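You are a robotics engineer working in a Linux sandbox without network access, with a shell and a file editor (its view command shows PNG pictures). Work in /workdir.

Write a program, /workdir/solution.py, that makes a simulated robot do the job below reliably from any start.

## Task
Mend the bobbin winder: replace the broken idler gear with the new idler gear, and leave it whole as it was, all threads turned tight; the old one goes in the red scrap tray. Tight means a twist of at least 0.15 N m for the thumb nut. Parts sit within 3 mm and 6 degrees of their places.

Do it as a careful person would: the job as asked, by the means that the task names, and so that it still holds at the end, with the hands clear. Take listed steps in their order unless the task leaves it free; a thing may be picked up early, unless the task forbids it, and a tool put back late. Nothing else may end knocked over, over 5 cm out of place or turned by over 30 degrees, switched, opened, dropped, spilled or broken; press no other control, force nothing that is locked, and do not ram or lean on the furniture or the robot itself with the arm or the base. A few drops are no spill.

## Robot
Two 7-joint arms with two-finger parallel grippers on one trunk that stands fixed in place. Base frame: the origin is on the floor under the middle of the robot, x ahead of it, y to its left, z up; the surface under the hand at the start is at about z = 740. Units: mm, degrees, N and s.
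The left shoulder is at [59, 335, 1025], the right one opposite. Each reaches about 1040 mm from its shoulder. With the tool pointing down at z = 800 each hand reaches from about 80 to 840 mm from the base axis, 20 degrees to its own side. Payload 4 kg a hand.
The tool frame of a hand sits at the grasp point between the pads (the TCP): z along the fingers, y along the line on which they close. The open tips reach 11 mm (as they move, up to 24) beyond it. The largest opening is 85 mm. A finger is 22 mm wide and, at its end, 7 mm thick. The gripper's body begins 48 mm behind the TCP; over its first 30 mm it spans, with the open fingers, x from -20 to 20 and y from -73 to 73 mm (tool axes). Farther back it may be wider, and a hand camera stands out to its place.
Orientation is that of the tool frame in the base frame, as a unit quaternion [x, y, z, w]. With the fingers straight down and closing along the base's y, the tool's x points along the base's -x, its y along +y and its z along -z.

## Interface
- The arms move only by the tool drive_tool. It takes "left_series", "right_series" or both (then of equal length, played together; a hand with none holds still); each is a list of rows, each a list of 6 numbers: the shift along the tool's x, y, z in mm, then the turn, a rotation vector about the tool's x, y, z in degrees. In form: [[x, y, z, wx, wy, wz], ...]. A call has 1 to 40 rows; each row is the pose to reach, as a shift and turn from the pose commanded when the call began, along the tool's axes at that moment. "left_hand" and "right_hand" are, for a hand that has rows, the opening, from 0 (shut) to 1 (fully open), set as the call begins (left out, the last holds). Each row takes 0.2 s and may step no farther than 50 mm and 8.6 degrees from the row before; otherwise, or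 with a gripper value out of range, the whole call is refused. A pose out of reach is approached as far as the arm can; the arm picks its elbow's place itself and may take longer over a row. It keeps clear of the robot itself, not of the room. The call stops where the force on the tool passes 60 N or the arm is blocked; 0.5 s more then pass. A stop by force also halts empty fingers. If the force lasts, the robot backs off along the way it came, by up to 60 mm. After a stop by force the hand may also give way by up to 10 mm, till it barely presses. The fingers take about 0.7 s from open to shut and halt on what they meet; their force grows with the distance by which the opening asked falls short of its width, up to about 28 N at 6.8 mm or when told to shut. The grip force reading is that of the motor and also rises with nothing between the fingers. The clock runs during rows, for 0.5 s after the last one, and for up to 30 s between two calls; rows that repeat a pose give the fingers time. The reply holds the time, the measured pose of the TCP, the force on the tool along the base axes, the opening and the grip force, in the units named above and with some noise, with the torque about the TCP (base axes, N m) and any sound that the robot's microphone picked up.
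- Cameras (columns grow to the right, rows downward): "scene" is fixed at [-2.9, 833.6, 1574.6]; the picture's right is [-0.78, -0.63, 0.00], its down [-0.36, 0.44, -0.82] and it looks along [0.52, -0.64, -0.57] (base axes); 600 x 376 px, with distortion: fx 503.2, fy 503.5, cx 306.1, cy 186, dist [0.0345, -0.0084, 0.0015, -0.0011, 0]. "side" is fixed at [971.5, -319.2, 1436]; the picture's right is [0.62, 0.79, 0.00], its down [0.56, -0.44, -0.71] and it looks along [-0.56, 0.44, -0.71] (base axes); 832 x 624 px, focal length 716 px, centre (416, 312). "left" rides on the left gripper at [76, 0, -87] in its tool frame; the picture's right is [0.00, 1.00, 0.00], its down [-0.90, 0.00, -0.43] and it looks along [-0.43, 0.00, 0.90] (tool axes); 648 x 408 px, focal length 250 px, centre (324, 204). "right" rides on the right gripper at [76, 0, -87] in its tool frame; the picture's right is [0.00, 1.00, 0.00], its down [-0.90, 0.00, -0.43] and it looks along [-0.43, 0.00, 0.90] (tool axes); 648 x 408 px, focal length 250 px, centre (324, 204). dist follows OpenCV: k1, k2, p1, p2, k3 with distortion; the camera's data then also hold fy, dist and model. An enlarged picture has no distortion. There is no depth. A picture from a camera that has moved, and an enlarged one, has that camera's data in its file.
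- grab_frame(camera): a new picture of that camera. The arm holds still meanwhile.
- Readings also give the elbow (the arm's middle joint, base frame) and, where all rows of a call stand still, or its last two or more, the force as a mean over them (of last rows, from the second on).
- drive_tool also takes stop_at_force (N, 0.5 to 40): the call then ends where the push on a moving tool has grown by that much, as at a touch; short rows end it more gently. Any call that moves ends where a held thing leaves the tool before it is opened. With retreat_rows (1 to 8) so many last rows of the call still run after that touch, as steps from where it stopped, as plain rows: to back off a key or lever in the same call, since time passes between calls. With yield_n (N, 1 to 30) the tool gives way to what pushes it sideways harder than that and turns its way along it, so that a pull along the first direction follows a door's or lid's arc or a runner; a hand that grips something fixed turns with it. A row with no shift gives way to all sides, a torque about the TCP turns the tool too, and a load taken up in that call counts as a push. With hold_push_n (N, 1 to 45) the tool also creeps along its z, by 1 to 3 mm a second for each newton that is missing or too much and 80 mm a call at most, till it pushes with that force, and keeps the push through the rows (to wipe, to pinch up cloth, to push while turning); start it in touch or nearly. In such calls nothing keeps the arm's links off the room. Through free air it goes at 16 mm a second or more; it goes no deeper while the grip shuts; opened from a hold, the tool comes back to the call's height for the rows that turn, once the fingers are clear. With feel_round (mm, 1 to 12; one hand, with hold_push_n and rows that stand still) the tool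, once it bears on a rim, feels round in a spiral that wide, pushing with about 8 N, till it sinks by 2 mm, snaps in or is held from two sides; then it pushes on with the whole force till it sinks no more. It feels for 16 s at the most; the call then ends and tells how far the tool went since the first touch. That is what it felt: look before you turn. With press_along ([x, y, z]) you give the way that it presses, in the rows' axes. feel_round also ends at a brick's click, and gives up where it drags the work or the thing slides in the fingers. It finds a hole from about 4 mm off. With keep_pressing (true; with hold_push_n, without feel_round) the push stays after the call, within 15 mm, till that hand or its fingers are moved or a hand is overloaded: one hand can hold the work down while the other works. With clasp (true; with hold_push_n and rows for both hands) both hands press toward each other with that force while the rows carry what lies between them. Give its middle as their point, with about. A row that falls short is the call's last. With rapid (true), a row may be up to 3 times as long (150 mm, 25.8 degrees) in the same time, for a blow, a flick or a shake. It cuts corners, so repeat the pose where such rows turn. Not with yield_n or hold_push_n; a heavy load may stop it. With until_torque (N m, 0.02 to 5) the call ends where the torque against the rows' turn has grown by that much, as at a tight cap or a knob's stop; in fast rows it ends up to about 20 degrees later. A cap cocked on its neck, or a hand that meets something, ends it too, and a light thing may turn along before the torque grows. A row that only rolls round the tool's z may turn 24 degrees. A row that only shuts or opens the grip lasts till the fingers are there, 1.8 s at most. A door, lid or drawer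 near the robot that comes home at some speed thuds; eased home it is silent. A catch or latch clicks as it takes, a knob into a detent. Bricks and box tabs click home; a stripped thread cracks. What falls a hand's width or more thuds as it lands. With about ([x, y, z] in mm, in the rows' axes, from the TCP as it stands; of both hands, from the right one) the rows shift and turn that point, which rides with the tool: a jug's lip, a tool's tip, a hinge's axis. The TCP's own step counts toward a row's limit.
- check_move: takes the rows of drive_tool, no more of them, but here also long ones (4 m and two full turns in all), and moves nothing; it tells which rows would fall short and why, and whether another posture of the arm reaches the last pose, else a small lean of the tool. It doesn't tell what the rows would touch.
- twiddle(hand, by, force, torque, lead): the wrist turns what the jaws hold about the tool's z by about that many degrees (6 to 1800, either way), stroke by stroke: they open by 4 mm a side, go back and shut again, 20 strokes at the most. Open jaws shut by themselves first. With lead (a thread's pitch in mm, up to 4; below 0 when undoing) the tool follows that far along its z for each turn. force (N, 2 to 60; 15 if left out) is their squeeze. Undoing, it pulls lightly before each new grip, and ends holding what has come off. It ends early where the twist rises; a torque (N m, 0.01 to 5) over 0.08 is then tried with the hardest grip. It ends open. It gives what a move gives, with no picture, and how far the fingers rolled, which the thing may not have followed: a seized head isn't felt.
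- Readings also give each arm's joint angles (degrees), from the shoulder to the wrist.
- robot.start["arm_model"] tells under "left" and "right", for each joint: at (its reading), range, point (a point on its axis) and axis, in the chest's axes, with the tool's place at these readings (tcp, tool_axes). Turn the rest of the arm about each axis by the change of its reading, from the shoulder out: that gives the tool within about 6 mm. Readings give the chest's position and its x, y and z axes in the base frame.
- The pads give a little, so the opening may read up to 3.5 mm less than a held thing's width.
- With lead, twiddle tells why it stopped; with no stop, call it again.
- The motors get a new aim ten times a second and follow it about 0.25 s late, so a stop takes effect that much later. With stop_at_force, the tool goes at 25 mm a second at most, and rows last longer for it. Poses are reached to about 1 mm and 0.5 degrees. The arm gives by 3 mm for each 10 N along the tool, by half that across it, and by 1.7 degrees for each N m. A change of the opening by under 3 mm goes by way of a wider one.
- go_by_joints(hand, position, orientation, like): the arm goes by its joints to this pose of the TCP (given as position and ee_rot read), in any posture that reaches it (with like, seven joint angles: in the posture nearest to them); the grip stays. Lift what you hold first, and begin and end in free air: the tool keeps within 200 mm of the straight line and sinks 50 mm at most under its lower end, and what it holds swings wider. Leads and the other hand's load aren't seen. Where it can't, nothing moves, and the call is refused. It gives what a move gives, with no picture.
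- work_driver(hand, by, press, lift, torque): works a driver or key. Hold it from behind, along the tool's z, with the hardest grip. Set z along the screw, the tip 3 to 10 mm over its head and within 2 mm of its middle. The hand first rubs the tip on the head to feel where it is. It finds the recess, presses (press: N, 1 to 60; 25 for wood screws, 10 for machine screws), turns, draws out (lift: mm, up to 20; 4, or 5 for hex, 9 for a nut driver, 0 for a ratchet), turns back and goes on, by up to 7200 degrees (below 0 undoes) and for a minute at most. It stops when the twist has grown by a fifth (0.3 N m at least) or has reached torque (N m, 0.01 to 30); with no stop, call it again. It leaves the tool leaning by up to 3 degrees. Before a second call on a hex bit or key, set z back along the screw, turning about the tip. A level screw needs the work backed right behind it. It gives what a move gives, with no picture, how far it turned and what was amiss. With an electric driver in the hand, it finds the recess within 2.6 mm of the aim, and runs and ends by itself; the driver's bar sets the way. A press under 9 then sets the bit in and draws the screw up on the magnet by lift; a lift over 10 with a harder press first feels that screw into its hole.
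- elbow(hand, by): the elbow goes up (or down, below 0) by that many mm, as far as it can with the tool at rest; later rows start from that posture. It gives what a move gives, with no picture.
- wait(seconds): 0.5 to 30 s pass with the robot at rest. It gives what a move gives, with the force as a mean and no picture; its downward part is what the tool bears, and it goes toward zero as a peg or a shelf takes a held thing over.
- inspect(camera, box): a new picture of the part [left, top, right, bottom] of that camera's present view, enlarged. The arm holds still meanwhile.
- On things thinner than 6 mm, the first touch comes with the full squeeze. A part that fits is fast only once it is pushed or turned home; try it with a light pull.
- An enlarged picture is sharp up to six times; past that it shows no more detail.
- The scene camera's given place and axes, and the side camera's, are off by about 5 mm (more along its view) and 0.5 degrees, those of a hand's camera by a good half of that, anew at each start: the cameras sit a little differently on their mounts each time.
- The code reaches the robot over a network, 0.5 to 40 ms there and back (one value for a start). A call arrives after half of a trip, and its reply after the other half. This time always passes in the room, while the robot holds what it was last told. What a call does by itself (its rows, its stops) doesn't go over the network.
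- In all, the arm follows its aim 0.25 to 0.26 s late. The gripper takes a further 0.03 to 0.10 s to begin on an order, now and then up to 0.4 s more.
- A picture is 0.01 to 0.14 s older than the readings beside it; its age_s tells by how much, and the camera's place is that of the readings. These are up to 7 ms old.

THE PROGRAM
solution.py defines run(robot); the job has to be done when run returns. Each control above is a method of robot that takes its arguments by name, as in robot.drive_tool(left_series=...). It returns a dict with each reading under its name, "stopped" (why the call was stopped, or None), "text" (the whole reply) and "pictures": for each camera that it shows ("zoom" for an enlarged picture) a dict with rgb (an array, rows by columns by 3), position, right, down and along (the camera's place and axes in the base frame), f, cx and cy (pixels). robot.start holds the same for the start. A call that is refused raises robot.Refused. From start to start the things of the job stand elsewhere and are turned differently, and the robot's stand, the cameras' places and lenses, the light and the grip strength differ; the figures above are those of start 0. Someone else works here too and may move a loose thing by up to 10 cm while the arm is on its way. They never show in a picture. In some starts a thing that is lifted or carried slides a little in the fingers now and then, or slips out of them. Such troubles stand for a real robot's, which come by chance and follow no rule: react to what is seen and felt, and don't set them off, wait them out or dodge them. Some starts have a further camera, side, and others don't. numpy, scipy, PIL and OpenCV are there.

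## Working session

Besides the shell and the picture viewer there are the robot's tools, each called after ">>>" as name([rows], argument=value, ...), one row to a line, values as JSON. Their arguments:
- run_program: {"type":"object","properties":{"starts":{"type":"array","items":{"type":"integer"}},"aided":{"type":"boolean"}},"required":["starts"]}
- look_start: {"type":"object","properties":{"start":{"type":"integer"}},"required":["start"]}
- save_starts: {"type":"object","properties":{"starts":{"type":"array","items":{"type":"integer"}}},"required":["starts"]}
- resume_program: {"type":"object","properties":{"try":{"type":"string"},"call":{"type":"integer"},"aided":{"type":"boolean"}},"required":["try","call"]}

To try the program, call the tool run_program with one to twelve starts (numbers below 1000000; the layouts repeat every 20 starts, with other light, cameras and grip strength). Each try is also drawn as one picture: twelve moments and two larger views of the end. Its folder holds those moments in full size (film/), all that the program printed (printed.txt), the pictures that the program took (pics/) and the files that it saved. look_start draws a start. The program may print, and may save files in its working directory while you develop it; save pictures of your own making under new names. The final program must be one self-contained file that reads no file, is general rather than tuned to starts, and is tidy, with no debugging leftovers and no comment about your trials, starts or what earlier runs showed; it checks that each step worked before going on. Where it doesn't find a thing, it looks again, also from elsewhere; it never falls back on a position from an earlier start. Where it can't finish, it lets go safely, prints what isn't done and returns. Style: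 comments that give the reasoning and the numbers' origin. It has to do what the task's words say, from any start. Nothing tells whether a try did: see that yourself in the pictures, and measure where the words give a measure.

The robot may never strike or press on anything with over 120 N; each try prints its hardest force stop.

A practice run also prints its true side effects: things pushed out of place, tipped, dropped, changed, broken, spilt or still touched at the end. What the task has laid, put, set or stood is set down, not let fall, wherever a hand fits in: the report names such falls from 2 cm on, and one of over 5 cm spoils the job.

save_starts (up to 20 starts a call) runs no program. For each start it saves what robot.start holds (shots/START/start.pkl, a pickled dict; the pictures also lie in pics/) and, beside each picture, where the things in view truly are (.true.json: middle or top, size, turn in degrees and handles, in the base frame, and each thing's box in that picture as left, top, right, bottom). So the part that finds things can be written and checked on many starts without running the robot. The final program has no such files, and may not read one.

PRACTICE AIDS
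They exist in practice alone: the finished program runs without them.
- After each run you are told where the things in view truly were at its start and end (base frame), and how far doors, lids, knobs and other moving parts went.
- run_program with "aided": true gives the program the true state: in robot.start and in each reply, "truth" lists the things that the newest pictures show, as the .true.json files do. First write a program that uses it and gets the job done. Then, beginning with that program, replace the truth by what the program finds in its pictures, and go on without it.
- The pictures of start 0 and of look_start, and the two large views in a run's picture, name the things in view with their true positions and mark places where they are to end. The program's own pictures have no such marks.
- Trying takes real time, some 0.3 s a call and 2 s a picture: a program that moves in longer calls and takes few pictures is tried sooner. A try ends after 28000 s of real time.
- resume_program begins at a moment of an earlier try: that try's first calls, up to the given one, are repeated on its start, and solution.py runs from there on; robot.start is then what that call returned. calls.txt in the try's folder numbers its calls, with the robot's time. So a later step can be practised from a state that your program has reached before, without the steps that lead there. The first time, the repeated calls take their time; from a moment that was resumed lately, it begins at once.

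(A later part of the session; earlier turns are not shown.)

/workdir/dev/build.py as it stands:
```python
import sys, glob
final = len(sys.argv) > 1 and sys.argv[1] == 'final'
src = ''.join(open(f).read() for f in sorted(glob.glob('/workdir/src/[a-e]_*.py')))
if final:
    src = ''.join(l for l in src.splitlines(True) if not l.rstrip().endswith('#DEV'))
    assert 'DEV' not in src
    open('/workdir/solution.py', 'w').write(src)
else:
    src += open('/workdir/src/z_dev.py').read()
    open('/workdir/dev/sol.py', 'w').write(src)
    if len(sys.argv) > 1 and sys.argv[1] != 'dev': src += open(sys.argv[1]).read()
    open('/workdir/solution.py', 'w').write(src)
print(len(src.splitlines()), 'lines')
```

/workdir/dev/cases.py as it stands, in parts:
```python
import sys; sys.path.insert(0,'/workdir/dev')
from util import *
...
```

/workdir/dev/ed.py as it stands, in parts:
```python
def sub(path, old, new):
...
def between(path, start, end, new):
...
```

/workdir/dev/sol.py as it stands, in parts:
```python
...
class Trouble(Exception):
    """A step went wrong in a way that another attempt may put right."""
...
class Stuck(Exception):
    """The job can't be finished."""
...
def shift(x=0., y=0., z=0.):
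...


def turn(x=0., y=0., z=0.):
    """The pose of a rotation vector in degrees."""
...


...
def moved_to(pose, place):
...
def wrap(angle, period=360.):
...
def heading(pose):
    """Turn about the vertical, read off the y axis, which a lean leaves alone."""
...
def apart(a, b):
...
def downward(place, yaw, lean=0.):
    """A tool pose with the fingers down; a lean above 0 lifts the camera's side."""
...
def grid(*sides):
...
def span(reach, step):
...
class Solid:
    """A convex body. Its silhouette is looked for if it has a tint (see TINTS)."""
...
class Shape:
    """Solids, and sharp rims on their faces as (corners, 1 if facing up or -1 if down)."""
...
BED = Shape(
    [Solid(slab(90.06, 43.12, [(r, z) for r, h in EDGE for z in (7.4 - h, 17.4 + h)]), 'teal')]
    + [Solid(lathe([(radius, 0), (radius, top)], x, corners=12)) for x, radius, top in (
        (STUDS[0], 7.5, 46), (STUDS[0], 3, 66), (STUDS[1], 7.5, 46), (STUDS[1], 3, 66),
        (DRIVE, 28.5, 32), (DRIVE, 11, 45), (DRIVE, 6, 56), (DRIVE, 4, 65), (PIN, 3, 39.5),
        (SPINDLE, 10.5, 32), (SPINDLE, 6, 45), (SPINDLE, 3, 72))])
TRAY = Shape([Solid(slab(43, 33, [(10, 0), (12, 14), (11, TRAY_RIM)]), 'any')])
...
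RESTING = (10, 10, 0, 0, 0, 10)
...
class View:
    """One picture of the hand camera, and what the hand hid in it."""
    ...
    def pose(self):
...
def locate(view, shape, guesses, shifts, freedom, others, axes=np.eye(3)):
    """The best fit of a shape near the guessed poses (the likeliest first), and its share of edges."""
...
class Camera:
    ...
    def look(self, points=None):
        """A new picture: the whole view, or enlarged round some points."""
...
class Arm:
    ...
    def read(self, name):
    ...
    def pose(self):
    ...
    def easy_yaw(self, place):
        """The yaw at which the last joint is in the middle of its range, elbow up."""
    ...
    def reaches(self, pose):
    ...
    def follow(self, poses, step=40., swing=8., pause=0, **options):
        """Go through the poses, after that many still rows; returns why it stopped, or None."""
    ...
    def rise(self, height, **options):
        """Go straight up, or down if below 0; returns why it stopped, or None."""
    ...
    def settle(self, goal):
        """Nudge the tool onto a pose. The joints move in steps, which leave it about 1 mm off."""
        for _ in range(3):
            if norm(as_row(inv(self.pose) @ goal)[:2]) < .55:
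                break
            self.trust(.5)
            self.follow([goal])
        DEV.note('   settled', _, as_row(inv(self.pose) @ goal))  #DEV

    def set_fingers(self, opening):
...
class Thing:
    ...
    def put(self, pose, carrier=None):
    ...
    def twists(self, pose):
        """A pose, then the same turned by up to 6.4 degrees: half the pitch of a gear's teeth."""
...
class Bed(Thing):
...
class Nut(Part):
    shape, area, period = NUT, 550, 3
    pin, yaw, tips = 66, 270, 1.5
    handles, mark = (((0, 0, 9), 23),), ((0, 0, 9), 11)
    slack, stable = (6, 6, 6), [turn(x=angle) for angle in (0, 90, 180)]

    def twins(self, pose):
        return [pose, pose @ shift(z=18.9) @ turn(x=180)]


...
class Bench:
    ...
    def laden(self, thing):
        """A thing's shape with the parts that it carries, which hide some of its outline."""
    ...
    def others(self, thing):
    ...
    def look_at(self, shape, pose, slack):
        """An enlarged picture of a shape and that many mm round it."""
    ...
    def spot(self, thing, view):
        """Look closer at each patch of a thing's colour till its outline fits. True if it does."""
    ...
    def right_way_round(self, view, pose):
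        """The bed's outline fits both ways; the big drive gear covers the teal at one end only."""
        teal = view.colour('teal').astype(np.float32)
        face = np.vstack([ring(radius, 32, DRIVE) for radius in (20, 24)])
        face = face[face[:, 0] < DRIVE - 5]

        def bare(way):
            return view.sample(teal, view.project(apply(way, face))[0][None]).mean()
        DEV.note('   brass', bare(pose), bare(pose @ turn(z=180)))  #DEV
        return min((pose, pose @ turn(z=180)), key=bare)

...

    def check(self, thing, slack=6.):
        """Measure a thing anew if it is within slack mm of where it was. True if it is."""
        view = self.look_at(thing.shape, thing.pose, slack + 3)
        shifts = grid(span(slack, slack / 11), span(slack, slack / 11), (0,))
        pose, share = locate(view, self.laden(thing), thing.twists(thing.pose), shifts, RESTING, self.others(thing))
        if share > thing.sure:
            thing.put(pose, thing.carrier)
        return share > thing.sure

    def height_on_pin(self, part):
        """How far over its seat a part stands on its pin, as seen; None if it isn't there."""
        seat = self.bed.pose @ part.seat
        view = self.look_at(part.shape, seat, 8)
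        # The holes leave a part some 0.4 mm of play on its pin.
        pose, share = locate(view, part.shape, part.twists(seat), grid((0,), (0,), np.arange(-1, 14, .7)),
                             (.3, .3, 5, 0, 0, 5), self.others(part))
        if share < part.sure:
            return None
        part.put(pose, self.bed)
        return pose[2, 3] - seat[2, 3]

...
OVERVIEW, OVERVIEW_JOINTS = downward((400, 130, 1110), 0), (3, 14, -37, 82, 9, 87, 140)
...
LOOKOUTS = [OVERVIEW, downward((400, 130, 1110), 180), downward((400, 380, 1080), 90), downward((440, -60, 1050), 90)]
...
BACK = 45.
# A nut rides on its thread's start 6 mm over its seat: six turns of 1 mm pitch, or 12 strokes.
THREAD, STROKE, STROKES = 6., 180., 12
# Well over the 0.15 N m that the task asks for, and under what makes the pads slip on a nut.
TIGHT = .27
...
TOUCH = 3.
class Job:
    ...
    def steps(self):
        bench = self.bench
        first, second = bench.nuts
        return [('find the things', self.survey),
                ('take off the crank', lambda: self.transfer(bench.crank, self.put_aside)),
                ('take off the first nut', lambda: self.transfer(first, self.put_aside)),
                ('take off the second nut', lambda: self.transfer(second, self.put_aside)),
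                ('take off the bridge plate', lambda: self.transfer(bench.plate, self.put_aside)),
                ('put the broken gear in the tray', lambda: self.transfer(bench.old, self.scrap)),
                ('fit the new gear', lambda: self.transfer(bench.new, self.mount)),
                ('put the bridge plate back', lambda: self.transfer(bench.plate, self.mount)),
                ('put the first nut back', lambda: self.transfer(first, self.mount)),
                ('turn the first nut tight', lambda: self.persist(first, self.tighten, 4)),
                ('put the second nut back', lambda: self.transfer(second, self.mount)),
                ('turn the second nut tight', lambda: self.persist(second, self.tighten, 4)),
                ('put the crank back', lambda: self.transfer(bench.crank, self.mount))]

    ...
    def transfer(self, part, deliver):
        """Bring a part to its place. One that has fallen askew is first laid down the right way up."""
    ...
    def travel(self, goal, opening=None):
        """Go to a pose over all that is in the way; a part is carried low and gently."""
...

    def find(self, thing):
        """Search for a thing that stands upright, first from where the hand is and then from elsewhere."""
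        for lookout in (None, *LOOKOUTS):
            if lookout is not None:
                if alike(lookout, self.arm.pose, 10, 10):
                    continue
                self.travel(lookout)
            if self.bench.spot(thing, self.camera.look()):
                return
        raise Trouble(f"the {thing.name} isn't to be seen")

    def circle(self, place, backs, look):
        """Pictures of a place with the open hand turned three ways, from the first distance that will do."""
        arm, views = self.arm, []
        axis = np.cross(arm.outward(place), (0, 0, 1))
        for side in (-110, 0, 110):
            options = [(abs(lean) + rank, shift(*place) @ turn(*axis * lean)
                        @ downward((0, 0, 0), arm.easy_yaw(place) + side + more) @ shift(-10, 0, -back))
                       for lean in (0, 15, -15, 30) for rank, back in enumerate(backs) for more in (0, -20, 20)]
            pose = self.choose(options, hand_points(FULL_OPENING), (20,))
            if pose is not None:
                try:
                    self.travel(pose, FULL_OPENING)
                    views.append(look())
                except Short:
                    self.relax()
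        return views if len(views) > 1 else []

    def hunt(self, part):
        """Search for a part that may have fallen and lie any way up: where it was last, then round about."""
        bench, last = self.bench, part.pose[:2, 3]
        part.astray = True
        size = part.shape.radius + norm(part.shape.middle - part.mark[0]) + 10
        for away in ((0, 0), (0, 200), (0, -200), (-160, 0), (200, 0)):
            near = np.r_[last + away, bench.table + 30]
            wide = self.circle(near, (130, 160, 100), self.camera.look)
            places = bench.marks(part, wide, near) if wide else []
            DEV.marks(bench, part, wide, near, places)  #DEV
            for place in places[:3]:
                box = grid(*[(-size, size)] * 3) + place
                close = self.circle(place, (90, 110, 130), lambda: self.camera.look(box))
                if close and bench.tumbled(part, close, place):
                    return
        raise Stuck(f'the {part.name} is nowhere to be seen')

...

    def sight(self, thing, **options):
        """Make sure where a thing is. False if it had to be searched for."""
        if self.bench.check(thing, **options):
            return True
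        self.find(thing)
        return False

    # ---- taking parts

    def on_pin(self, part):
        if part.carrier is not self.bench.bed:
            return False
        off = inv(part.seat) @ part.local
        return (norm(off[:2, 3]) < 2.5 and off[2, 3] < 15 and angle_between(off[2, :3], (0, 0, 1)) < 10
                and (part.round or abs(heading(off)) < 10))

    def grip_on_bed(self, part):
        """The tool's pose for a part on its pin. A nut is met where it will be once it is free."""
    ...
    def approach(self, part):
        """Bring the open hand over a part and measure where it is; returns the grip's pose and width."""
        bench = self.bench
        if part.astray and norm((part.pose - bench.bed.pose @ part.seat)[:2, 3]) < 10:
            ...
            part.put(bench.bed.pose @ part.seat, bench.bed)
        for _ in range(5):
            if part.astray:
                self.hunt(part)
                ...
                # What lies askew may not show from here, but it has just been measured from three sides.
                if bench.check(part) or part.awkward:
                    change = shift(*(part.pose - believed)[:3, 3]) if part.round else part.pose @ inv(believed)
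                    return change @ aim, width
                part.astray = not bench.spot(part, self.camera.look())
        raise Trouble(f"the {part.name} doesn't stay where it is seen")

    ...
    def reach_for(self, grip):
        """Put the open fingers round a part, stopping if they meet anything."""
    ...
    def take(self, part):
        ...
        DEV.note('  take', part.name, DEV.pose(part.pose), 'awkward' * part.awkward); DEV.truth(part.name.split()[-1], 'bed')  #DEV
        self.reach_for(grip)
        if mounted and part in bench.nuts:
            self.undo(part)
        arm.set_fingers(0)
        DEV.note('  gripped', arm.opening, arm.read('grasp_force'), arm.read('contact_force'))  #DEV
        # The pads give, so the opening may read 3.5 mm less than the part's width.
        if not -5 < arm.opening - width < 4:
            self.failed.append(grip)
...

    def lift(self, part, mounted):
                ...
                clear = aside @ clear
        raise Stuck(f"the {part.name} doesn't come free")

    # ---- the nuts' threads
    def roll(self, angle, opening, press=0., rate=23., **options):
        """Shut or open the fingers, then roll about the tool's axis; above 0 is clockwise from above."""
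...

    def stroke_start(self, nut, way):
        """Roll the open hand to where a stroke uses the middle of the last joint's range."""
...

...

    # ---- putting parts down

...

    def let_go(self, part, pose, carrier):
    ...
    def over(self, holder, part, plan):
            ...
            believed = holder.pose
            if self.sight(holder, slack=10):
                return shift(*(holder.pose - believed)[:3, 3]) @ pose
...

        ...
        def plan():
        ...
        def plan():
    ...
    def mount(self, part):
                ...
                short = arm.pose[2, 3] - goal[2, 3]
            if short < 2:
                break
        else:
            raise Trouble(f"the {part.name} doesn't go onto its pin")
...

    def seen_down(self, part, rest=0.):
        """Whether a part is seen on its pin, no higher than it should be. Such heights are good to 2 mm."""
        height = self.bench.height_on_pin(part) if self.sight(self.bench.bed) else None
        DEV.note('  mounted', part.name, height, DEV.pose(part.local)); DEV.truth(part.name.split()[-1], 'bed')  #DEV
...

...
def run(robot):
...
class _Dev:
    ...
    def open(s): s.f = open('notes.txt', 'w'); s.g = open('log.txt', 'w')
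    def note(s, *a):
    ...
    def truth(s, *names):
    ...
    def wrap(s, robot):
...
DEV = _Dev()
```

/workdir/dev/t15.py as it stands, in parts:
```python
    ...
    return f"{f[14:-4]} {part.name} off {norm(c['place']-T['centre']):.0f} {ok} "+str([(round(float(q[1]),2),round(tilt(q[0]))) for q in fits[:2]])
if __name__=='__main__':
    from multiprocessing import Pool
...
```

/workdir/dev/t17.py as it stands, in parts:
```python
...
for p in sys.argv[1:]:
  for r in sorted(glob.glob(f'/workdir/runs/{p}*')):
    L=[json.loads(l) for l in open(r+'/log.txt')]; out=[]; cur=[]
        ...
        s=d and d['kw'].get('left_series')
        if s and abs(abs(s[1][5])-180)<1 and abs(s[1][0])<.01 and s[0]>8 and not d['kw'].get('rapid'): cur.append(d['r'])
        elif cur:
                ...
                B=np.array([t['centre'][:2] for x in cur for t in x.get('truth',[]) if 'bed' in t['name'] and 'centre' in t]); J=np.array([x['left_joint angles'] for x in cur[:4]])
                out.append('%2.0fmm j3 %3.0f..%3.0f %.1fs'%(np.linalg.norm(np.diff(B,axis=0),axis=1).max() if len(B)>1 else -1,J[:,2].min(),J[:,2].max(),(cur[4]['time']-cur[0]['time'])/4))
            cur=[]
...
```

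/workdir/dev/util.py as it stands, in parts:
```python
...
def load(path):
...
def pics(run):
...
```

```bash
cd /workdir; cat dev/ed.py; cp -r src /tmp/src_before_strokes; python3 - <<'E'
import sys; sys.path.insert(0,'/workdir/dev')
from ed import *
sub('e','''# A nut rides on its thread's start 6 mm over its seat: six turns of 1 mm pitch, or 12 strokes.
THREAD, STROKE, STROKES = 6., 180., 12
''','''# A nut rides on its thread's start 6 mm over its seat: six turns of 1 mm pitch, or 24 strokes.
# In a stroke of 90 degrees the open fingers keep 8 mm from the spindle, which stands 32 mm from a stud.
THREAD, STROKE, STROKES = 6., 90., 24
''')
between('e','    def stroke_start(self, nut, way):','    # ---- putting parts down','''    def reach_for_nut(self, nut, way):
        """Put the fingers round a nut where a stroke begins: midway through it they close across the row of pins."""
        place = self.grip_on_bed(nut)[:3, 3]
        easy = self.arm.easy_yaw(place)
        start = downward(place, easy + wrap(heading(self.bench.bed.pose) - easy, 180) + way * STROKE / 2)
        self.travel(start @ shift(z=-BACK))
        self.reach_for(start)
        return start

    def go_back(self, nut, start):
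        """Open the fingers and roll back to where a stroke begins."""
        self.arm.follow([start], swing=23, pause=1, opening=nut.open, rapid=True)

    def undo(self, nut):
        """Unscrew a nut till a light pull lifts it. The hand keeps its height while the nut rises."""
        arm, bed = self.arm, self.bench.bed
        start = self.reach_for_nut(nut, -1)
        # The pads lose a little of each stroke, so the first pull is tried two strokes late.
        for stroke in range(1, 2 * STROKES):
            self.roll(-STROKE, 0)
            DEV.note('   undo', stroke, arm.read('position'), arm.read('contact_force'), arm.opening)  #DEV
            if arm.opening < nut.width - 5:
                raise Trouble('the fingers missed the nut')
            if stroke > STROKES and stroke % 4 == 2:
                level = arm.pose[2, 3]
                if not arm.rise(4, step=1, stop_at_force=TOUCH + 1):
                    nut.put(bed.pose @ nut.seat @ shift(z=THREAD + arm.pose[2, 3] - level), bed)
                    return
            self.go_back(nut, start)
        raise Stuck("a thumb nut doesn't come off its stud")

    def tighten(self, nut):
        """Screw a nut down till the wrist feels it tight twice running and it is seen on the plate."""
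        arm = self.arm
        view = self.approach(nut)[0] @ shift(z=-BACK)
        if not self.on_pin(nut):
            self.transfer(nut, self.mount)
            raise Trouble('a thumb nut had to be put on again')
        start = self.reach_for_nut(nut, 1)
        for _ in range(STROKES + 8):
            # The last half turn goes slowly, as a fast stroke would stop too late.
            nut.strokes += 1
            rate = 23 if nut.strokes <= STROKES - 2 else 7
            # The nut sinks by 0.25 mm a stroke; a little more keeps it on its thread.
            stopped = self.roll(STROKE, 0, .6, rate, until_torque=TIGHT)
            DEV.note('   screw', nut.strokes, arm.read('position'), arm.read('contact_force'), arm.read('wrist_torque'), arm.opening); DEV.truth('nut')  #DEV
            self.go_back(nut, start)
            if stopped:
                break
        arm.settle(start)
        arm.set_fingers(0)
        tight = self.roll(60, 0, 0, 3, until_torque=.75 * TIGHT)
        DEV.note('   confirm', tight, wrap(heading(arm.pose) - heading(start)), arm.read('wrist_torque')); DEV.truth('nut', 'bed')  #DEV
        arm.rise(BACK, pause=3, opening=nut.open)
        self.travel(view)
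        if not tight or not self.seen_down(nut):
            raise Trouble("a thumb nut isn't tight yet")

''')
sub('e','''        self.reach_for(grip)
        if mounted and part in bench.nuts:
            self.undo(part)
        arm.set_fingers(0)
''','''        if mounted and part in bench.nuts:
            self.undo(part)
        else:
            self.reach_for(grip)
        arm.set_fingers(0)
''')
E
grep -n "def between" -A12 dev/ed.py
```

```text
def sub(path, old, new):
    path='/workdir/src/'+{'a':'a_shapes','b':'b_vision','c':'c_arm','d':'d_bench','e':'e_job','z':'z_dev'}[path]+'.py'
    s=open(path).read(); assert s.count(old)==1, (path, old, s.count(old))
    open(path,'w').write(s.replace(old,new))
def between(path, start, end, new):
    path='/workdir/src/'+{'a':'a_shapes','b':'b_vision','c':'c_arm','d':'d_bench','e':'e_job','z':'z_dev'}[path]+'.py'
    s=open(path).read(); a=s.index(start); b=s.index(end,a) if end else len(s)
    open(path,'w').write(s[:a]+new+s[b:])
5:def between(path, start, end, new):
6-    path='/workdir/src/'+{'a':'a_shapes','b':'b_vision','c':'c_arm','d':'d_bench','e':'e_job','z':'z_dev'}[path]+'.py'
7-    s=open(path).read(); a=s.index(start); b=s.index(end,a) if end else len(s)
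8-    open(path,'w').write(s[:a]+new+s[b:])
```

```bash
cd /workdir; python3 - <<'E'
import sys; sys.path.insert(0,'/workdir/dev')
from ed import *
sub('d','''    slack, stable = (6, 6, 6), [turn(x=angle) for angle in (0, 90, 180)]

''','''    slack, stable = (6, 6, 6), [turn(x=angle) for angle in (0, 90, 180)]
    strokes = 0  # how many it has been screwed on by

''')
sub('e','''                    nut.put(bed.pose @ nut.seat @ shift(z=THREAD + arm.pose[2, 3] - level), bed)
''','''                    nut.put(bed.pose @ nut.seat @ shift(z=THREAD + arm.pose[2, 3] - level), bed)
                    nut.strokes = 0
''')
between('e','    def find(self, thing):','    def circle(self','''    def find(self, thing):
        """Search for a thing that stands upright, first from high over where the hand is and then from elsewhere."""
        here = self.arm.aim
        for lookout in (shift(z=max(0, self.bench.table + 250 - here[2, 3])) @ here, *LOOKOUTS):
            if self.arm.reaches(lookout):
                self.travel(lookout)
                if self.bench.spot(thing, self.camera.look()):
                    return
        raise Trouble(f"the {thing.name} isn't to be seen")

''')
sub('e','''        bench, last = self.bench, part.pose[:2, 3]
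        part.astray = True
''','''        bench, part.astray = self.bench, True
        # The winder stands loose, so it may have been shifted too.
        self.travel(OVERVIEW)
        self.find(bench.bed)
        last = part.pose[:2, 3]
''')
sub('d','''        """The bed's outline fits both ways; the big drive gear covers the teal at one end only."""
        teal =''','''        """The bed's outline fits both ways; the big drive gear covers the teal at one end only."""
        if self.bed.pose is not None:
            return pose @ turn(z=180 * (abs(heading(inv(self.bed.pose) @ pose)) > 90))
        teal =''')
sub('e','''        raise Stuck(f"the {part.name} doesn't come free")
''','''        self.let_go(part, part.pose, None)
        part.astray = True
        raise Trouble(f"the {part.name} doesn't come free")
''')
E
python3 - <<'E'
import pickle,sys,numpy as np
F=pickle.load(open('/workdir/runs/023_start168/fits.pkl','rb')); print(len(F),F[0].keys())
E
ls runs/023_start166 | head -20; ls runs/023_start166/pics | sed -n 80,90p; sed -n 155,170p runs/023_start166/notes.txt | cut -c1-250; cat dev/util.py
```

```text
89 dict_keys(['k', 'opening', 'error', 'gains', 'shape', 'riders', 'guesses', 'shifts', 'freedom', 'others', 'axes', 'best'])
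calls.txt
film
film.png
fit001.jpg
fit002.jpg
fit003.jpg
fit004.jpg
fit005.jpg
fit006.jpg
fit007.jpg
fit008.jpg
fit009.jpg
fit010.jpg
fit011.jpg
fit012.jpg
fit013.jpg
fit014.jpg
fit015.jpg
fit016.jpg
fit017.jpg
144_zoom.png
146_zoom.json
146_zoom.png
150_zoom.json
150_zoom.png
153_zoom.json
153_zoom.png
156_zoom.json
156_zoom.png
158_zoom.json
158_zoom.png
121 244.8    chose (571.7 218.3 765.8 | -99.8 t179.9) margin 24
121 244.8    park off rest 0.0 slant 0.13 failed 0
121 244.8   travel (571.7 218.3 780.9 | -99.8 t179.9) 3 top 780.88
123 246.8    fit 21 NUT pic 39 (571.4 217.7 754.7 | 130.2 t0.5) score 0.94 d [-0.28, -0.05, 0.38]
123 246.8    in hand thumb nut moved 0.18 before 0.91 share 0.94 change [-0.34, -0.05, 0.38, -0.0, 0.47, 0.01]
123 246.8       truth [('thumb nut', [571.0, 217.0, 763.0], 59.0, 0, [755.0, 771.0]), ('thumb nut', [443.0, 4.0, 802.0], -92.0, 0, [794.0, 810.0])]
124 249.4       > drive_tool ["stopped in row 10 (left hand): the force on the tool changed by as much as was asked; the commanded pose now lies on the row's line, as far along as the tool go"] F [-0.1, 0.2, 0.5] o 21.7
124 249.4    lowered [-0.02, -0.01, -0.3]
126 251.5    fit 22 NUT pic 40 (571.2 217.7 740.3 | 131.0 t0.0) score 0.87 d [-0.29, -0.1, 0.0]
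126 251.5   set down thumb nut (571.2 217.7 740.3 | 131.0 t0.0)
126 251.5       truth [('thumb nut', [571.0, 217.0, 748.0], 59.0, 0, [740.0, 756.0]), ('thumb nut', [443.0, 4.0, 802.0], -92.0, 0, [794.0, 810.0])]
126 251.5 STEP take off the second nut
126 251.5   travel (444.0 4.4 870.6 | 178.1 t180.0) 7 top 870.56
127 254.2       aim error [-2.15, 0.57, 2.04]
128 254.2    fit 23 BED+ pic 41 (444.8 79.3 740.3 | -91.5 t0.0) score 0.85 d [-1.62, 0.01, -0.0]
129 254.2    fit 24 NUT pic 42 (442.8 4.4 793.3 | -90.2 t0.0) score 0.77 d [0.02, 0.03, -0.98]
import sys, json, glob, time, pickle, os; sys.path.insert(0,'/workdir/dev')
from sol import *
def load(path):
    c=json.load(open(path+'.json')); c['rgb']=cv2.imread(path+'.png')[:,:,::-1].copy(); return c
def pics(run):
    return [f[:-5] for f in sorted(glob.glob(run+'/pics/*.json')) if not os.path.basename(f).startswith('000') and 'true' not in f]
def log(run): return [json.loads(l) for l in open(run+'/log.txt')]
def P(r):
    T=shift(*r['left_position']); T[:3,:3]=Rotation.from_quat(r['left_ee_rot']).as_matrix(); return T
def G(p):
    T=shift(*p['position']); T[:3,:3]=Rotation.from_matrix(np.array([p['right'],p['down'],p['along']]).T).as_matrix(); return T
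```

```bash
cd /workdir; python3 - <<'E'
import sys; sys.path.insert(0,'/workdir/dev')
from ed import *
sub('e','''        bench, part.astray = self.bench, True
        # The winder''','''        bench = self.bench
        part.astray = True
        # The winder''')
E
python3 dev/build.py; cat > dev/t18.py <<'E'
"""bed check with a wide search, from true and displaced guesses"""
import sys; sys.path.insert(0,'/workdir/dev')
from util import *
import sol
from multiprocessing import Pool
class Cam: pass
def one(run):
    out=[]; F=pickle.load(open(run+'/fits.pkl','rb')); PP=pics(run); rnd=np.random.default_rng(1)
    for i,f in enumerate(F):
        if f['shape']!='BED+' or f['freedom']!=RESTING: continue
        cam=Cam(); cam.error,cam.gains=f['error'],f['gains']
        v=View(load(PP[f['k']]),cam,f['opening'])
        shape=Shape(BED.solids+[Solid(p) for p in f['riders']]); others=[(getattr(sol,a) if '+' not in a else TRAY,b) for a,b in f['others']]
        res=[]
        for off in (0,1):
            g=f['guesses'][0]
            if off: a=rnd.uniform(0,6.28); g=g@shift(20*np.cos(a),20*np.sin(a))@turn(z=rnd.uniform(-8,8))
            for slack in (6,24):
                t=time.time(); sh=grid(span(slack,slack/11),span(slack,slack/11),(0,))
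                p,s=locate(v,shape,Bed('a','b').twists(g),sh,RESTING,others)
                res.append((s,apart(p,f['best'][0]),apart(p,g)))
        out.append((run[-12:],i+1,f['best'][1],res))
    return out
if __name__=='__main__':
    runs=[r for p in sys.argv[1:] for r in sorted(glob.glob(f'/workdir/runs/{p}*')) if os.path.exists(r+'/fits.pkl')]
    R=sum(Pool(4).map(one,runs),[]); print(len(R))
    for r,i,s,res in R:
        if res[1][1]>.4 or res[3][1]>.6 or (res[2][0]>.5 and res[2][1]>1): print(r,i,'%.2f'%s,[('%.2f %.1f %.1f'%x) for x in res])
E
nproc; time python3 dev/t18.py 019 023
```

```text
1834 lines
2
175
019_start107 8 0.98 ['1.00 0.5 0.7', '1.00 0.5 0.7', '0.65 21.1 2.3', '0.65 21.1 2.4']
019_start107 29 0.91 ['0.88 2.4 2.3', '0.87 4.7 4.8', '0.86 17.1 6.4', '0.86 4.8 15.6']
019_start107 39 0.92 ['0.92 0.8 0.5', '0.91 3.3 3.0', '0.00 20.1 0.0', '0.93 12.9 24.2']
019_start107 51 0.88 ['0.91 0.0 0.4', '0.91 0.0 0.4', '0.00 20.1 0.0', '0.00 20.1 0.0']
019_start107 55 0.95 ['0.98 0.1 0.3', '0.98 0.1 0.3', '0.82 19.9 0.2', '0.82 19.9 0.2']
019_start107 57 0.91 ['1.00 0.3 0.8', '1.00 0.3 0.8', '1.00 19.2 2.4', '1.00 19.2 2.4']
019_start107 61 0.98 ['0.93 0.2 0.8', '0.93 0.2 0.8', '0.60 23.0 6.4', '0.63 11.8 20.0']
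019_start107 71 0.94 ['0.91 0.3 0.4', '0.91 0.3 0.4', '0.76 10.3 14.7', '0.49 1.8 20.7']
019_start107 73 0.91 ['0.98 0.6 0.3', '0.98 0.6 0.3', '0.22 13.7 11.1', '0.64 15.7 13.1']
019_start109 10 0.97 ['1.00 0.1 0.4', '1.00 0.1 0.4', '0.65 19.8 1.1', '0.65 19.8 1.1']
019_start109 31 0.94 ['0.99 0.3 0.0', '0.99 0.3 0.0', '0.97 18.1 6.3', '0.99 17.3 6.5']
019_start109 41 0.98 ['0.97 0.3 0.0', '0.97 0.3 0.0', '0.00 19.9 0.0', '0.97 13.2 24.4']
019_start109 45 0.94 ['0.93 0.1 0.1', '0.93 0.1 0.1', '0.00 20.0 0.0', '0.77 5.5 23.2']
019_start109 51 0.90 ['0.91 0.3 0.6', '0.91 0.3 0.6', '0.10 18.4 2.6', '0.50 10.5 14.6']
019_start109 55 0.98 ['1.00 0.2 0.2', '1.00 0.2 0.2', '0.84 20.0 0.2', '0.84 20.0 0.2']
019_start109 57 0.98 ['1.00 0.1 0.4', '1.00 0.1 0.4', '0.59 20.1 1.5', '1.00 0.1 19.9']
019_start109 61 0.99 ['0.97 0.3 1.1', '0.97 0.3 1.1', '0.41 15.8 6.8', '0.48 4.2 16.1']
019_start109 71 0.96 ['0.97 0.4 0.9', '0.97 0.4 0.9', '0.65 11.7 13.6', '0.97 0.4 19.1']
019_start109 73 0.94 ['0.95 0.3 0.2', '0.95 0.3 0.2', '0.62 14.5 13.2', '0.62 15.3 13.2']
019_start123 8 0.80 ['0.96 0.9 0.2', '0.96 0.9 0.2', '0.62 20.6 1.9', '0.94 0.9 20.2']
019_start123 29 0.98 ['1.00 0.1 0.1', '1.00 0.1 0.1', '1.00 14.9 7.6', '1.00 19.9 6.1']
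019_start123 39 0.95 ['1.00 0.2 0.0', '1.00 0.2 0.0', '0.00 20.1 0.0', '1.00 15.1 25.5']
019_start123 49 0.99 ['0.93 0.3 0.1', '0.93 0.3 0.1', '0.00 20.2 0.0', '0.41 10.7 14.0']
019_start123 53 0.91 ['0.94 0.3 0.3', '0.92 0.3 0.3', '0.81 20.0 0.2', '0.92 0.3 20.2']
019_start123 55 0.98 ['0.98 0.2 1.9', '0.98 0.2 1.9', '0.96 18.5 2.4', '0.96 18.5 2.4']
019_start123 59 0.84 ['0.93 0.6 0.9', '0.87 0.6 0.9', '0.55 24.6 7.7', '0.23 27.2 11.7']
019_start123 65 0.95 ['1.00 0.6 0.8', '1.00 0.6 0.8', '0.55 20.3 2.1', '1.00 0.6 19.2']
019_start123 69 0.96 ['0.98 0.5 0.4', '0.98 0.5 0.4', '0.96 1.1 18.9', '0.96 0.3 19.8']
019_start123 71 0.85 ['0.98 0.7 0.5', '0.98 0.7 0.5', '0.65 13.9 13.3', '0.66 10.6 13.9']
019_start136 10 1.00 ['1.00 0.1 0.2', '1.00 0.1 0.2', '0.63 26.1 6.2', '1.00 0.1 20.1']
019_start136 15 0.99 ['0.98 0.2 0.3', '0.98 0.2 0.3', '0.26 12.0 11.2', '0.96 2.1 18.7']
019_start136 20 0.98 ['1.00 0.2 0.9', '1.00 0.2 0.9', '0.00 20.7 0.0', '0.96 2.1 18.7']
019_start136 31 0.94 ['1.00 1.7 1.5', '1.00 1.7 1.5', '0.98 13.1 8.7', '1.00 20.2 6.6']
019_start136 41 0.99 ['0.98 0.4 0.2', '0.98 0.4 0.2', '0.03 23.7 3.9', '0.98 8.5 21.9']
019_start136 47 0.98 ['0.96 0.6 0.8', '0.96 0.6 0.8', '0.03 15.2 6.9', '0.96 0.6 20.1']
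019_start136 51 0.98 ['0.96 2.1 1.9', '0.96 2.1 1.9', '0.03 19.7 0.1', '0.45 15.7 12.6']
019_start136 55 0.97 ['0.94 0.1 0.4', '0.94 0.1 0.4', '0.76 16.0 4.1', '0.75 20.1 0.3']
019_start136 57 0.97 ['1.00 0.7 0.6', '1.00 0.7 0.6', '1.00 13.5 6.3', '1.00 17.1 3.4']
019_start136 65 0.97 ['1.00 0.3 0.2', '1.00 0.3 0.2', '0.02 20.2 0.2', '0.88 1.7 18.8']
019_start136 73 0.99 ['1.00 0.4 0.2', '1.00 0.4 0.2', '0.69 10.4 13.8', '0.59 2.4 21.5']
023_start165 8 0.94 ['0.98 0.6 0.4', '0.98 0.6 0.4', '0.65 19.6 1.8', '0.65 19.6 1.8']
023_start165 31 0.86 ['0.98 2.5 2.7', '0.93 2.0 2.2', '0.95 23.4 7.6', '0.95 21.3 6.6']
023_start165 43 0.87 ['1.00 0.9 0.9', '1.00 0.9 0.9', '0.00 19.8 0.0', '1.00 15.1 25.2']
023_start165 60 0.99 ['0.96 0.2 0.7', '0.96 0.2 0.7', '0.00 19.6 0.0', '0.41 10.3 10.3']
023_start165 62 0.97 ['0.96 0.3 0.4', '0.96 0.3 0.4', '0.82 20.1 0.1', '0.82 20.1 0.1']
023_start165 64 0.98 ['0.98 0.3 0.3', '0.98 0.3 0.3', '0.51 14.1 6.3', '0.98 0.3 20.2']
023_start165 70 0.77 ['0.85 0.2 0.5', '0.85 0.2 0.5', '0.41 24.7 8.5', '0.41 14.8 6.5']
023_start165 76 0.76 ['0.90 0.4 0.5', '0.90 0.4 0.5', '0.00 19.9 0.0', '0.00 19.9 0.0']
023_start165 86 0.87 ['1.00 0.8 0.9', '1.00 0.8 0.9', '0.96 13.4 7.6', '1.00 26.1 7.7']
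023_start165 88 0.87 ['0.96 0.7 0.8', '0.96 0.7 0.8', '0.63 19.4 5.0', '0.63 19.4 5.0']
023_start166 8 0.87 ['0.96 0.6 0.6', '0.96 0.6 0.6', '0.66 14.6 5.6', '0.96 0.6 20.6']
023_start166 25 0.51 ['0.07 6.9 7.2', '0.12 7.9 21.6', '0.13 44.3 10.5', '0.14 44.2 10.5']
023_start167 8 0.88 ['0.96 0.6 0.5', '0.96 0.6 0.5', '0.64 19.2 1.4', '0.62 19.8 1.2']
023_start167 13 0.84 ['1.00 0.3 0.4', '1.00 0.3 0.4', '0.27 11.8 14.5', '0.86 2.8 17.7']
023_start167 29 0.96 ['0.96 0.2 0.3', '0.97 4.7 4.8', '0.96 17.7 6.0', '0.95 11.5 9.6']
023_start167 32 0.90 ['0.99 0.4 0.0', '0.99 0.4 0.0', '0.03 22.3 2.4', '0.96 5.8 20.8']
023_start167 46 0.95 ['0.90 0.2 0.1', '0.92 0.2 0.1', '0.00 19.7 0.0', '0.94 21.6 21.2']
023_start167 50 0.97 ['0.95 0.0 0.2', '0.95 0.0 0.2', '0.81 4.7 19.1', '0.96 0.0 20.1']
023_start167 52 0.94 ['0.92 0.0 0.1', '0.92 0.0 0.1', '0.81 11.8 15.1', '0.92 0.0 20.0']
023_start167 56 0.77 ['0.86 2.6 2.5', '0.86 2.6 2.5', '0.00 20.1 0.0', '0.42 12.7 8.6']
023_start167 62 0.81 ['0.91 0.4 0.4', '0.94 2.7 2.6', '0.76 19.9 0.3', '0.76 19.9 0.3']
023_start167 64 0.83 ['1.00 0.4 0.7', '1.00 0.4 0.7', '0.66 18.7 1.6', '1.00 0.4 19.5']
023_start167 68 0.82 ['1.00 0.6 0.0', '1.00 0.6 0.0', '1.00 18.9 4.1', '1.00 18.9 4.1']
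023_start167 72 0.97 ['0.93 0.2 0.4', '0.93 0.2 0.4', '0.02 15.7 5.6', '0.00 19.8 0.0']
023_start167 80 0.98 ['0.94 0.2 0.3', '0.94 0.2 0.3', '0.50 22.5 3.6', '0.50 24.1 4.8']
023_start167 86 1.00 ['1.00 0.2 0.6', '1.00 0.2 0.6', '0.33 16.7 4.3', '0.95 2.4 19.4']
023_start167 90 0.87 ['0.94 0.2 1.2', '0.94 0.2 1.2', '0.67 22.5 6.7', '0.74 2.4 18.4']
023_start167 92 0.87 ['0.95 0.6 0.9', '0.95 0.6 0.9', '0.66 11.2 15.8', '0.62 15.1 15.9']
023_start168 8 0.82 ['1.00 0.6 0.5', '1.00 0.6 0.5', '0.63 19.3 2.0', '0.62 20.5 2.3']
023_start168 13 0.87 ['0.98 0.4 0.1', '0.98 0.4 0.1', '0.12 17.6 3.6', '0.98 0.4 19.9']
023_start168 31 0.87 ['1.00 0.1 0.1', '1.00 0.1 0.1', '0.99 15.8 7.2', '0.99 17.5 6.5']
023_start168 41 0.95 ['0.95 4.0 3.4', '0.95 11.0 10.4', '0.00 20.1 0.0', '0.95 9.2 22.5']
023_start168 60 0.96 ['0.94 0.3 0.3', '0.94 0.3 0.3', '0.00 20.3 0.0', '0.00 20.3 0.0']
023_start168 62 0.91 ['0.92 0.5 0.4', '0.92 0.5 0.4', '0.36 18.2 6.0', '0.92 0.5 19.7']
023_start168 64 0.85 ['0.90 0.4 0.6', '0.90 0.4 0.6', '0.75 20.2 0.1', '0.75 20.2 0.1']
023_start168 66 0.91 ['0.95 2.1 1.9', '0.95 2.1 1.9', '1.00 17.0 0.9', '1.00 14.1 2.7']
023_start168 70 0.87 ['1.00 0.1 0.2', '1.00 0.1 0.2', '1.00 14.1 7.3', '1.00 12.1 8.9']
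023_start168 76 0.97 ['0.93 0.3 0.5', '0.93 0.3 0.5', '0.00 20.2 0.0', '0.00 20.2 0.0']
023_start168 86 0.97 ['0.90 0.3 0.7', '0.90 0.3 0.7', '0.90 20.0 1.9', '0.90 20.0 1.9']
023_start168 88 0.92 ['0.98 0.3 0.6', '0.98 0.3 0.6', '0.63 19.8 4.6', '0.64 13.4 7.6']
023_start169 9 0.98 ['0.98 0.2 0.5', '0.98 0.2 0.5', '0.64 19.6 1.0', '0.98 0.2 19.8']
023_start169 26 0.99 ['0.99 0.0 1.4', '0.99 0.0 1.4', '0.60 8.3 16.1', '0.99 0.0 18.8']
023_start169 34 0.95 ['0.99 0.3 0.1', '1.00 2.8 3.0', '1.00 18.5 6.3', '1.00 14.8 7.7']
023_start169 37 0.95 ['0.57 6.8 6.8', '0.57 6.0 6.1', '0.00 19.8 0.0', '0.63 5.9 20.8']
023_start169 56 0.98 ['0.97 0.2 0.3', '0.99 2.9 3.1', '0.08 29.9 10.2', '0.99 18.7 19.5']
023_start169 60 0.94 ['0.93 0.2 0.3', '0.93 0.2 0.3', '0.93 0.2 20.1', '0.77 5.9 22.7']
023_start169 62 0.99 ['0.98 0.0 0.1', '0.99 0.0 0.1', '0.84 14.8 14.8', '0.98 0.0 19.9']
023_start169 68 0.98 ['0.94 3.2 2.9', '0.94 3.2 2.9', '0.50 11.1 9.3', '0.44 12.7 7.8']
023_start169 70 0.99 ['1.00 0.1 0.4', '1.00 0.1 0.4', '0.84 19.1 0.8', '0.82 16.9 3.1']
023_start169 72 0.99 ['1.00 0.1 0.2', '1.00 0.1 0.2', '0.71 23.6 4.0', '0.67 22.3 2.9']
023_start169 78 0.87 ['0.90 0.2 0.5', '0.90 0.2 0.5', '0.52 21.8 5.5', '0.50 21.8 5.6']
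023_start169 84 0.95 ['0.98 0.1 0.6', '0.98 0.1 0.6', '0.51 3.9 17.3', '0.98 0.2 20.2']
023_start169 88 0.95 ['0.89 0.2 0.5', '0.91 0.2 0.5', '0.70 7.9 14.8', '0.89 0.2 19.6']
023_start169 90 0.97 ['0.96 0.1 0.5', '0.96 0.1 0.5', '0.76 19.9 5.5', '0.75 21.8 5.9']
023_start170 8 0.98 ['1.00 0.3 0.2', '1.00 0.3 0.2', '0.65 18.1 2.2', '0.65 22.0 2.5']
023_start170 40 0.94 ['1.00 3.5 3.8', '1.00 1.8 2.2', '0.98 12.1 9.8', '0.98 22.3 7.2']
023_start170 50 0.85 ['0.90 2.0 1.7', '0.88 0.3 0.1', '0.00 20.0 0.0', '0.80 17.4 27.0']
023_start170 63 0.95 ['0.96 0.1 0.3', '0.96 0.1 0.3', '0.30 3.0 17.4', '0.76 7.2 23.5']
023_start170 69 0.98 ['0.92 0.1 0.1', '0.92 0.1 0.1', '0.00 20.1 0.0', '0.00 20.1 0.0']
023_start170 71 0.96 ['0.98 0.1 0.3', '0.98 0.1 0.3', '0.84 14.3 5.5', '0.84 19.8 0.3']
023_start170 73 0.97 ['0.98 0.2 0.4', '0.98 0.2 0.4', '0.65 14.9 5.0', '0.98 0.2 19.7']
023_start170 75 0.98 ['1.00 0.4 1.5', '1.00 0.4 1.5', '0.30 14.7 7.6', '0.64 7.0 14.4']
023_start170 79 0.81 ['0.86 2.3 2.5', '0.86 0.1 0.4', '0.45 22.4 6.4', '0.43 14.8 7.0']
023_start170 85 0.78 ['1.00 0.3 0.7', '1.00 0.3 0.7', '0.55 10.8 13.1', '1.00 0.2 20.3']
023_start170 89 0.96 ['0.90 0.2 0.4', '0.90 0.2 0.4', '0.70 9.1 14.0', '0.90 0.2 19.6']
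023_start170 91 0.97 ['1.00 0.4 0.6', '1.00 0.4 0.6', '0.79 21.5 5.3', '0.79 21.5 5.3']
real	0m27.133s
user	0m48.981s
sys	0m0.399s
```

```bash
cd /workdir; sed -i "s/PP\[f\['k'\]\]/PP[f['k']-1]/" dev/t18.py; python3 - <<'E'
s=open('/workdir/dev/t18.py').read()
s=s[:s.index("    for r,i,s,res in R:")]+'''    A=np.array([res for *_,res in R]); S=np.array([s for _,_,s,_ in R])
    print('same narrow',(A[:,0,1]<.1).sum(),'same wide',(A[:,1,1]<.4).sum())
    for k in (2,3): print('displaced',k,'right',(A[:,k,1]<1).sum(),'wrong accepted',((A[:,k,1]>1)&(A[:,k,0]>.5)).sum(),'their shares',np.sort(A[:,k,0][A[:,k,1]>1])[::-1][:12].round(2))
    for r,i,s,res in R:
        if res[1][1]>.4 or res[3][1]>.6: print(r,i,'%.2f'%s,[('%.2f %.1f %.1f'%x) for x in res])
'''
open('/workdir/dev/t18.py','w').write(s)
E
time python3 dev/t18.py 019 023 | head -40
```

```text
175
same narrow 175 same wide 174
displaced 2 right 5 wrong accepted 87 their shares [0.85 0.82 0.81 0.81 0.79 0.79 0.79 0.78 0.78 0.78 0.76 0.76]
displaced 3 right 169 wrong accepted 5 their shares [0.85 0.78 0.78 0.78 0.77 0.49]
019_start107 73 0.91 ['0.91 0.0 0.3', '0.88 0.0 0.3', '0.70 20.0 13.9', '0.49 1.6 20.8']
019_start123 43 0.95 ['0.95 0.0 0.4', '0.95 0.0 0.4', '0.00 20.3 0.0', '0.78 3.5 22.1']
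019_start136 57 0.97 ['0.97 0.0 1.0', '0.97 0.0 1.0', '0.60 17.8 3.2', '0.85 2.5 17.0']
023_start166 25 0.51 ['0.51 0.0 13.9', '0.78 27.3 23.7', '0.15 43.2 9.7', '0.78 27.3 33.7']
023_start168 50 0.97 ['0.97 0.0 0.2', '0.97 0.0 0.2', '0.00 20.1 0.0', '0.78 6.1 23.6']
023_start170 63 0.95 ['0.95 0.0 0.2', '0.95 0.0 0.2', '0.35 2.7 17.6', '0.77 7.2 23.5']
real	0m41.096s
user	1m14.955s
sys	0m0.302s
```

```bash
cd /workdir; python3 - <<'E'
import sys; sys.path.insert(0,'/workdir/dev')
from ed import *
between('d','    def check(self, thing, slack=6.):','    def height_on_pin','''    def check(self, thing):
        """Measure a thing anew if it is near where it was. True if it is."""
        # A long thing that has slid along its length still half fits where it was, so it is sought farther off.
        reach = np.clip(thing.shape.radius / 4, 6, 24)
        shifts = grid(span(reach, reach / 11), span(reach, reach / 11), (0,))
        pose, share = locate(self.look_at(thing.shape, thing.pose, 10), self.laden(thing), thing.twists(thing.pose),
                             shifts, RESTING, self.others(thing))
        if share > thing.sure:
            thing.put(pose, thing.carrier)
        return share > thing.sure

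''')
between('e','    def sight(self, thing, **options):','    # ---- taking parts','''    def sight(self, thing):
        """Make sure where a thing is. False if it has moved, so that the hand has to come to it anew."""
        believed = thing.pose
        if self.bench.check(thing):
            return apart(thing.pose, believed) < 5
        self.find(thing)
        return False

''')
sub('e','''                if bench.check(part) or part.awkward:
                    change = shift(*(part.pose - believed)[:3, 3]) if part.round else part.pose @ inv(believed)
                    return change @ aim, width
                part.astray = not bench.spot(part, self.camera.look())
''','''                if not bench.check(part) and not part.awkward:
                    part.astray = not bench.spot(part, self.camera.look())
                elif apart(part.pose, believed) < 7:
                    change = shift(*(part.pose - believed)[:3, 3]) if part.round else part.pose @ inv(believed)
                    return change @ aim, width
''')
sub('e','''        for _ in range(3):
            pose = plan()''','''        for _ in range(5):
            pose = plan()''')
sub('e','self.sight(holder, slack=10)','self.sight(holder)')
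sub('e','if self.sight(self.bench.bed) else None','if self.bench.check(self.bench.bed) else None')
E
python3 dev/build.py; python3 - <<'E'
s=open('/workdir/dev/t18.py').read()
s=s.replace("if f['shape']!='BED+' or f['freedom']!=RESTING: continue","if f['shape'] not in SH or f['freedom']!=RESTING: continue")
s=s.replace("shape=Shape(BED.solids+[Solid(p) for p in f['riders']]);","shape=getattr(sol,f['shape']) if '+' not in f['shape'] else Shape(TRAY.solids+[Solid(p) for p in f['riders']]); wide=np.clip(shape.radius/4,6,24);")
s=s.replace("for slack in (6,24)","for slack in (6,wide)").replace("g@shift(20*np.cos(a),20*np.sin(a))@turn(z=rnd.uniform(-8,8))","shift(.8*wide*np.cos(a),.8*wide*np.sin(a))@moved_to(turn(z=rnd.uniform(-6,6))@g,g[:3,3])")
s=s.replace("class Cam","SH=os.environ['SH'].split()\nclass Cam")
open('/workdir/dev/t19.py','w').write(s)
E
for s in "TRAY TRAY+" PLATE CRANK; do echo $s; SH="$s" python3 dev/t19.py 019 020 022 023 | head -12; done; grep -h "lowered" runs/019*/notes.txt runs/023*/notes.txt | sed 's/.*, \([-0-9.]*\)\]/\1/' | sort -n | awk '{printf "%s ",$1}' | cut -c1-300
```

```text
1838 lines
TRAY TRAY+
22
same narrow 18 same wide 22
displaced 2 right 0 wrong accepted 17 their shares [0.85 0.82 0.81 0.73 0.72 0.71 0.71 0.69 0.66 0.64 0.62 0.62]
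displaced 3 right 19 wrong accepted 3 their shares [0.74 0.72 0.71]
019_start136 34 0.83 ['0.83 0.0 0.2', '0.83 0.0 0.2', '0.66 6.2 7.7', '0.72 1.4 13.9']
023_start169 31 0.77 ['0.77 0.0 1.1', '0.77 0.0 1.1', '0.37 6.6 9.4', '0.71 2.7 14.7']
023_start169 43 0.79 ['0.80 0.3 2.2', '0.79 0.3 2.2', '0.72 6.7 7.1', '0.74 4.2 15.3']
PLATE
29
same narrow 29 same wide 29
displaced 2 right 0 wrong accepted 14 their shares [0.73 0.71 0.71 0.69 0.69 0.69 0.67 0.67 0.67 0.67 0.56 0.54]
displaced 3 right 29 wrong accepted 0 their shares []
CRANK
143
same narrow 143 same wide 139
displaced 2 right 138 wrong accepted 3 their shares [0.67 0.59 0.58 0.17 0.09]
displaced 3 right 140 wrong accepted 1 their shares [0.67 0.16 0.14]
020_start160 46 0.13 ['0.13 0.0 12.0', '0.12 5.8 8.1', '0.17 11.2 4.6', '0.16 6.6 10.6']
020_start162 29 0.72 ['0.72 0.0 0.9', '0.69 0.7 0.2', '0.69 0.6 7.3', '0.72 0.0 7.2']
020_start162 44 0.12 ['0.12 0.0 8.3', '0.14 6.5 12.3', '0.09 4.6 8.2', '0.14 6.1 13.1']
020_start162 65 0.71 ['0.71 0.0 4.4', '0.73 0.1 4.5', '0.67 3.9 7.9', '0.67 3.9 7.9']
020_start164 12 0.11 ['0.11 0.0 7.0', '0.12 8.3 13.3', '0.11 0.3 11.0', '0.12 0.7 11.3']
022_start163 21 0.73 ['0.73 0.0 0.2', '0.73 0.0 0.2', '0.70 0.1 7.1', '0.74 0.7 7.7']
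-2.54 -2.04 -1.29 -1.18 -1.0 -0.96 -0.94 -0.92 -0.88 -0.87 -0.84 -0.81 -0.79 -0.78 -0.75 -0.71 -0.7 -0.69 -0.57 -0.55 -0.55 -0.54 -0.53 -0.52 -0.51 -0.49 -0.47 -0.47 -0.45 -0.45 -0.45 -0.44 -0.43 -0.41 -0.39 -0.38 -0.36 -0.36 -0.35 -0.35 -0.35 -0.35 -0.34 -0.34 -0.31 -0.31 -0.3 -0.26 -0.25 -0.21 -0.
```

```bash
cd /workdir; python3 - <<'E'
import sys; sys.path.insert(0,'/workdir/dev')
from ed import *
sub('e','''            if short < 2:
                break
''','''            if -5 < short < 2:
                break
            if attempt == 1:
                self.find(bench.bed)
''')
s=open('/workdir/dev/t17.py').read()
s=s.replace("abs(abs(s[1][5])-180)<1 and abs(s[1][0])<.01 and s[0]>8 and not d['kw'].get('rapid')","abs(abs(s[1][5])-90)<6 and abs(s[1][0])<4 and abs(s[1][2])<4")
s=s.replace("np.linalg.norm(np.diff(B,axis=0),axis=1).max()","np.linalg.norm(B-B[0],axis=1).max()").replace("out.append('%2.0fmm","out.append('n%d '%len(cur)+'%2.0fmm")
open('/workdir/dev/t17.py','w').write(s)
E
python3 dev/build.py
```

```text
1840 lines
```

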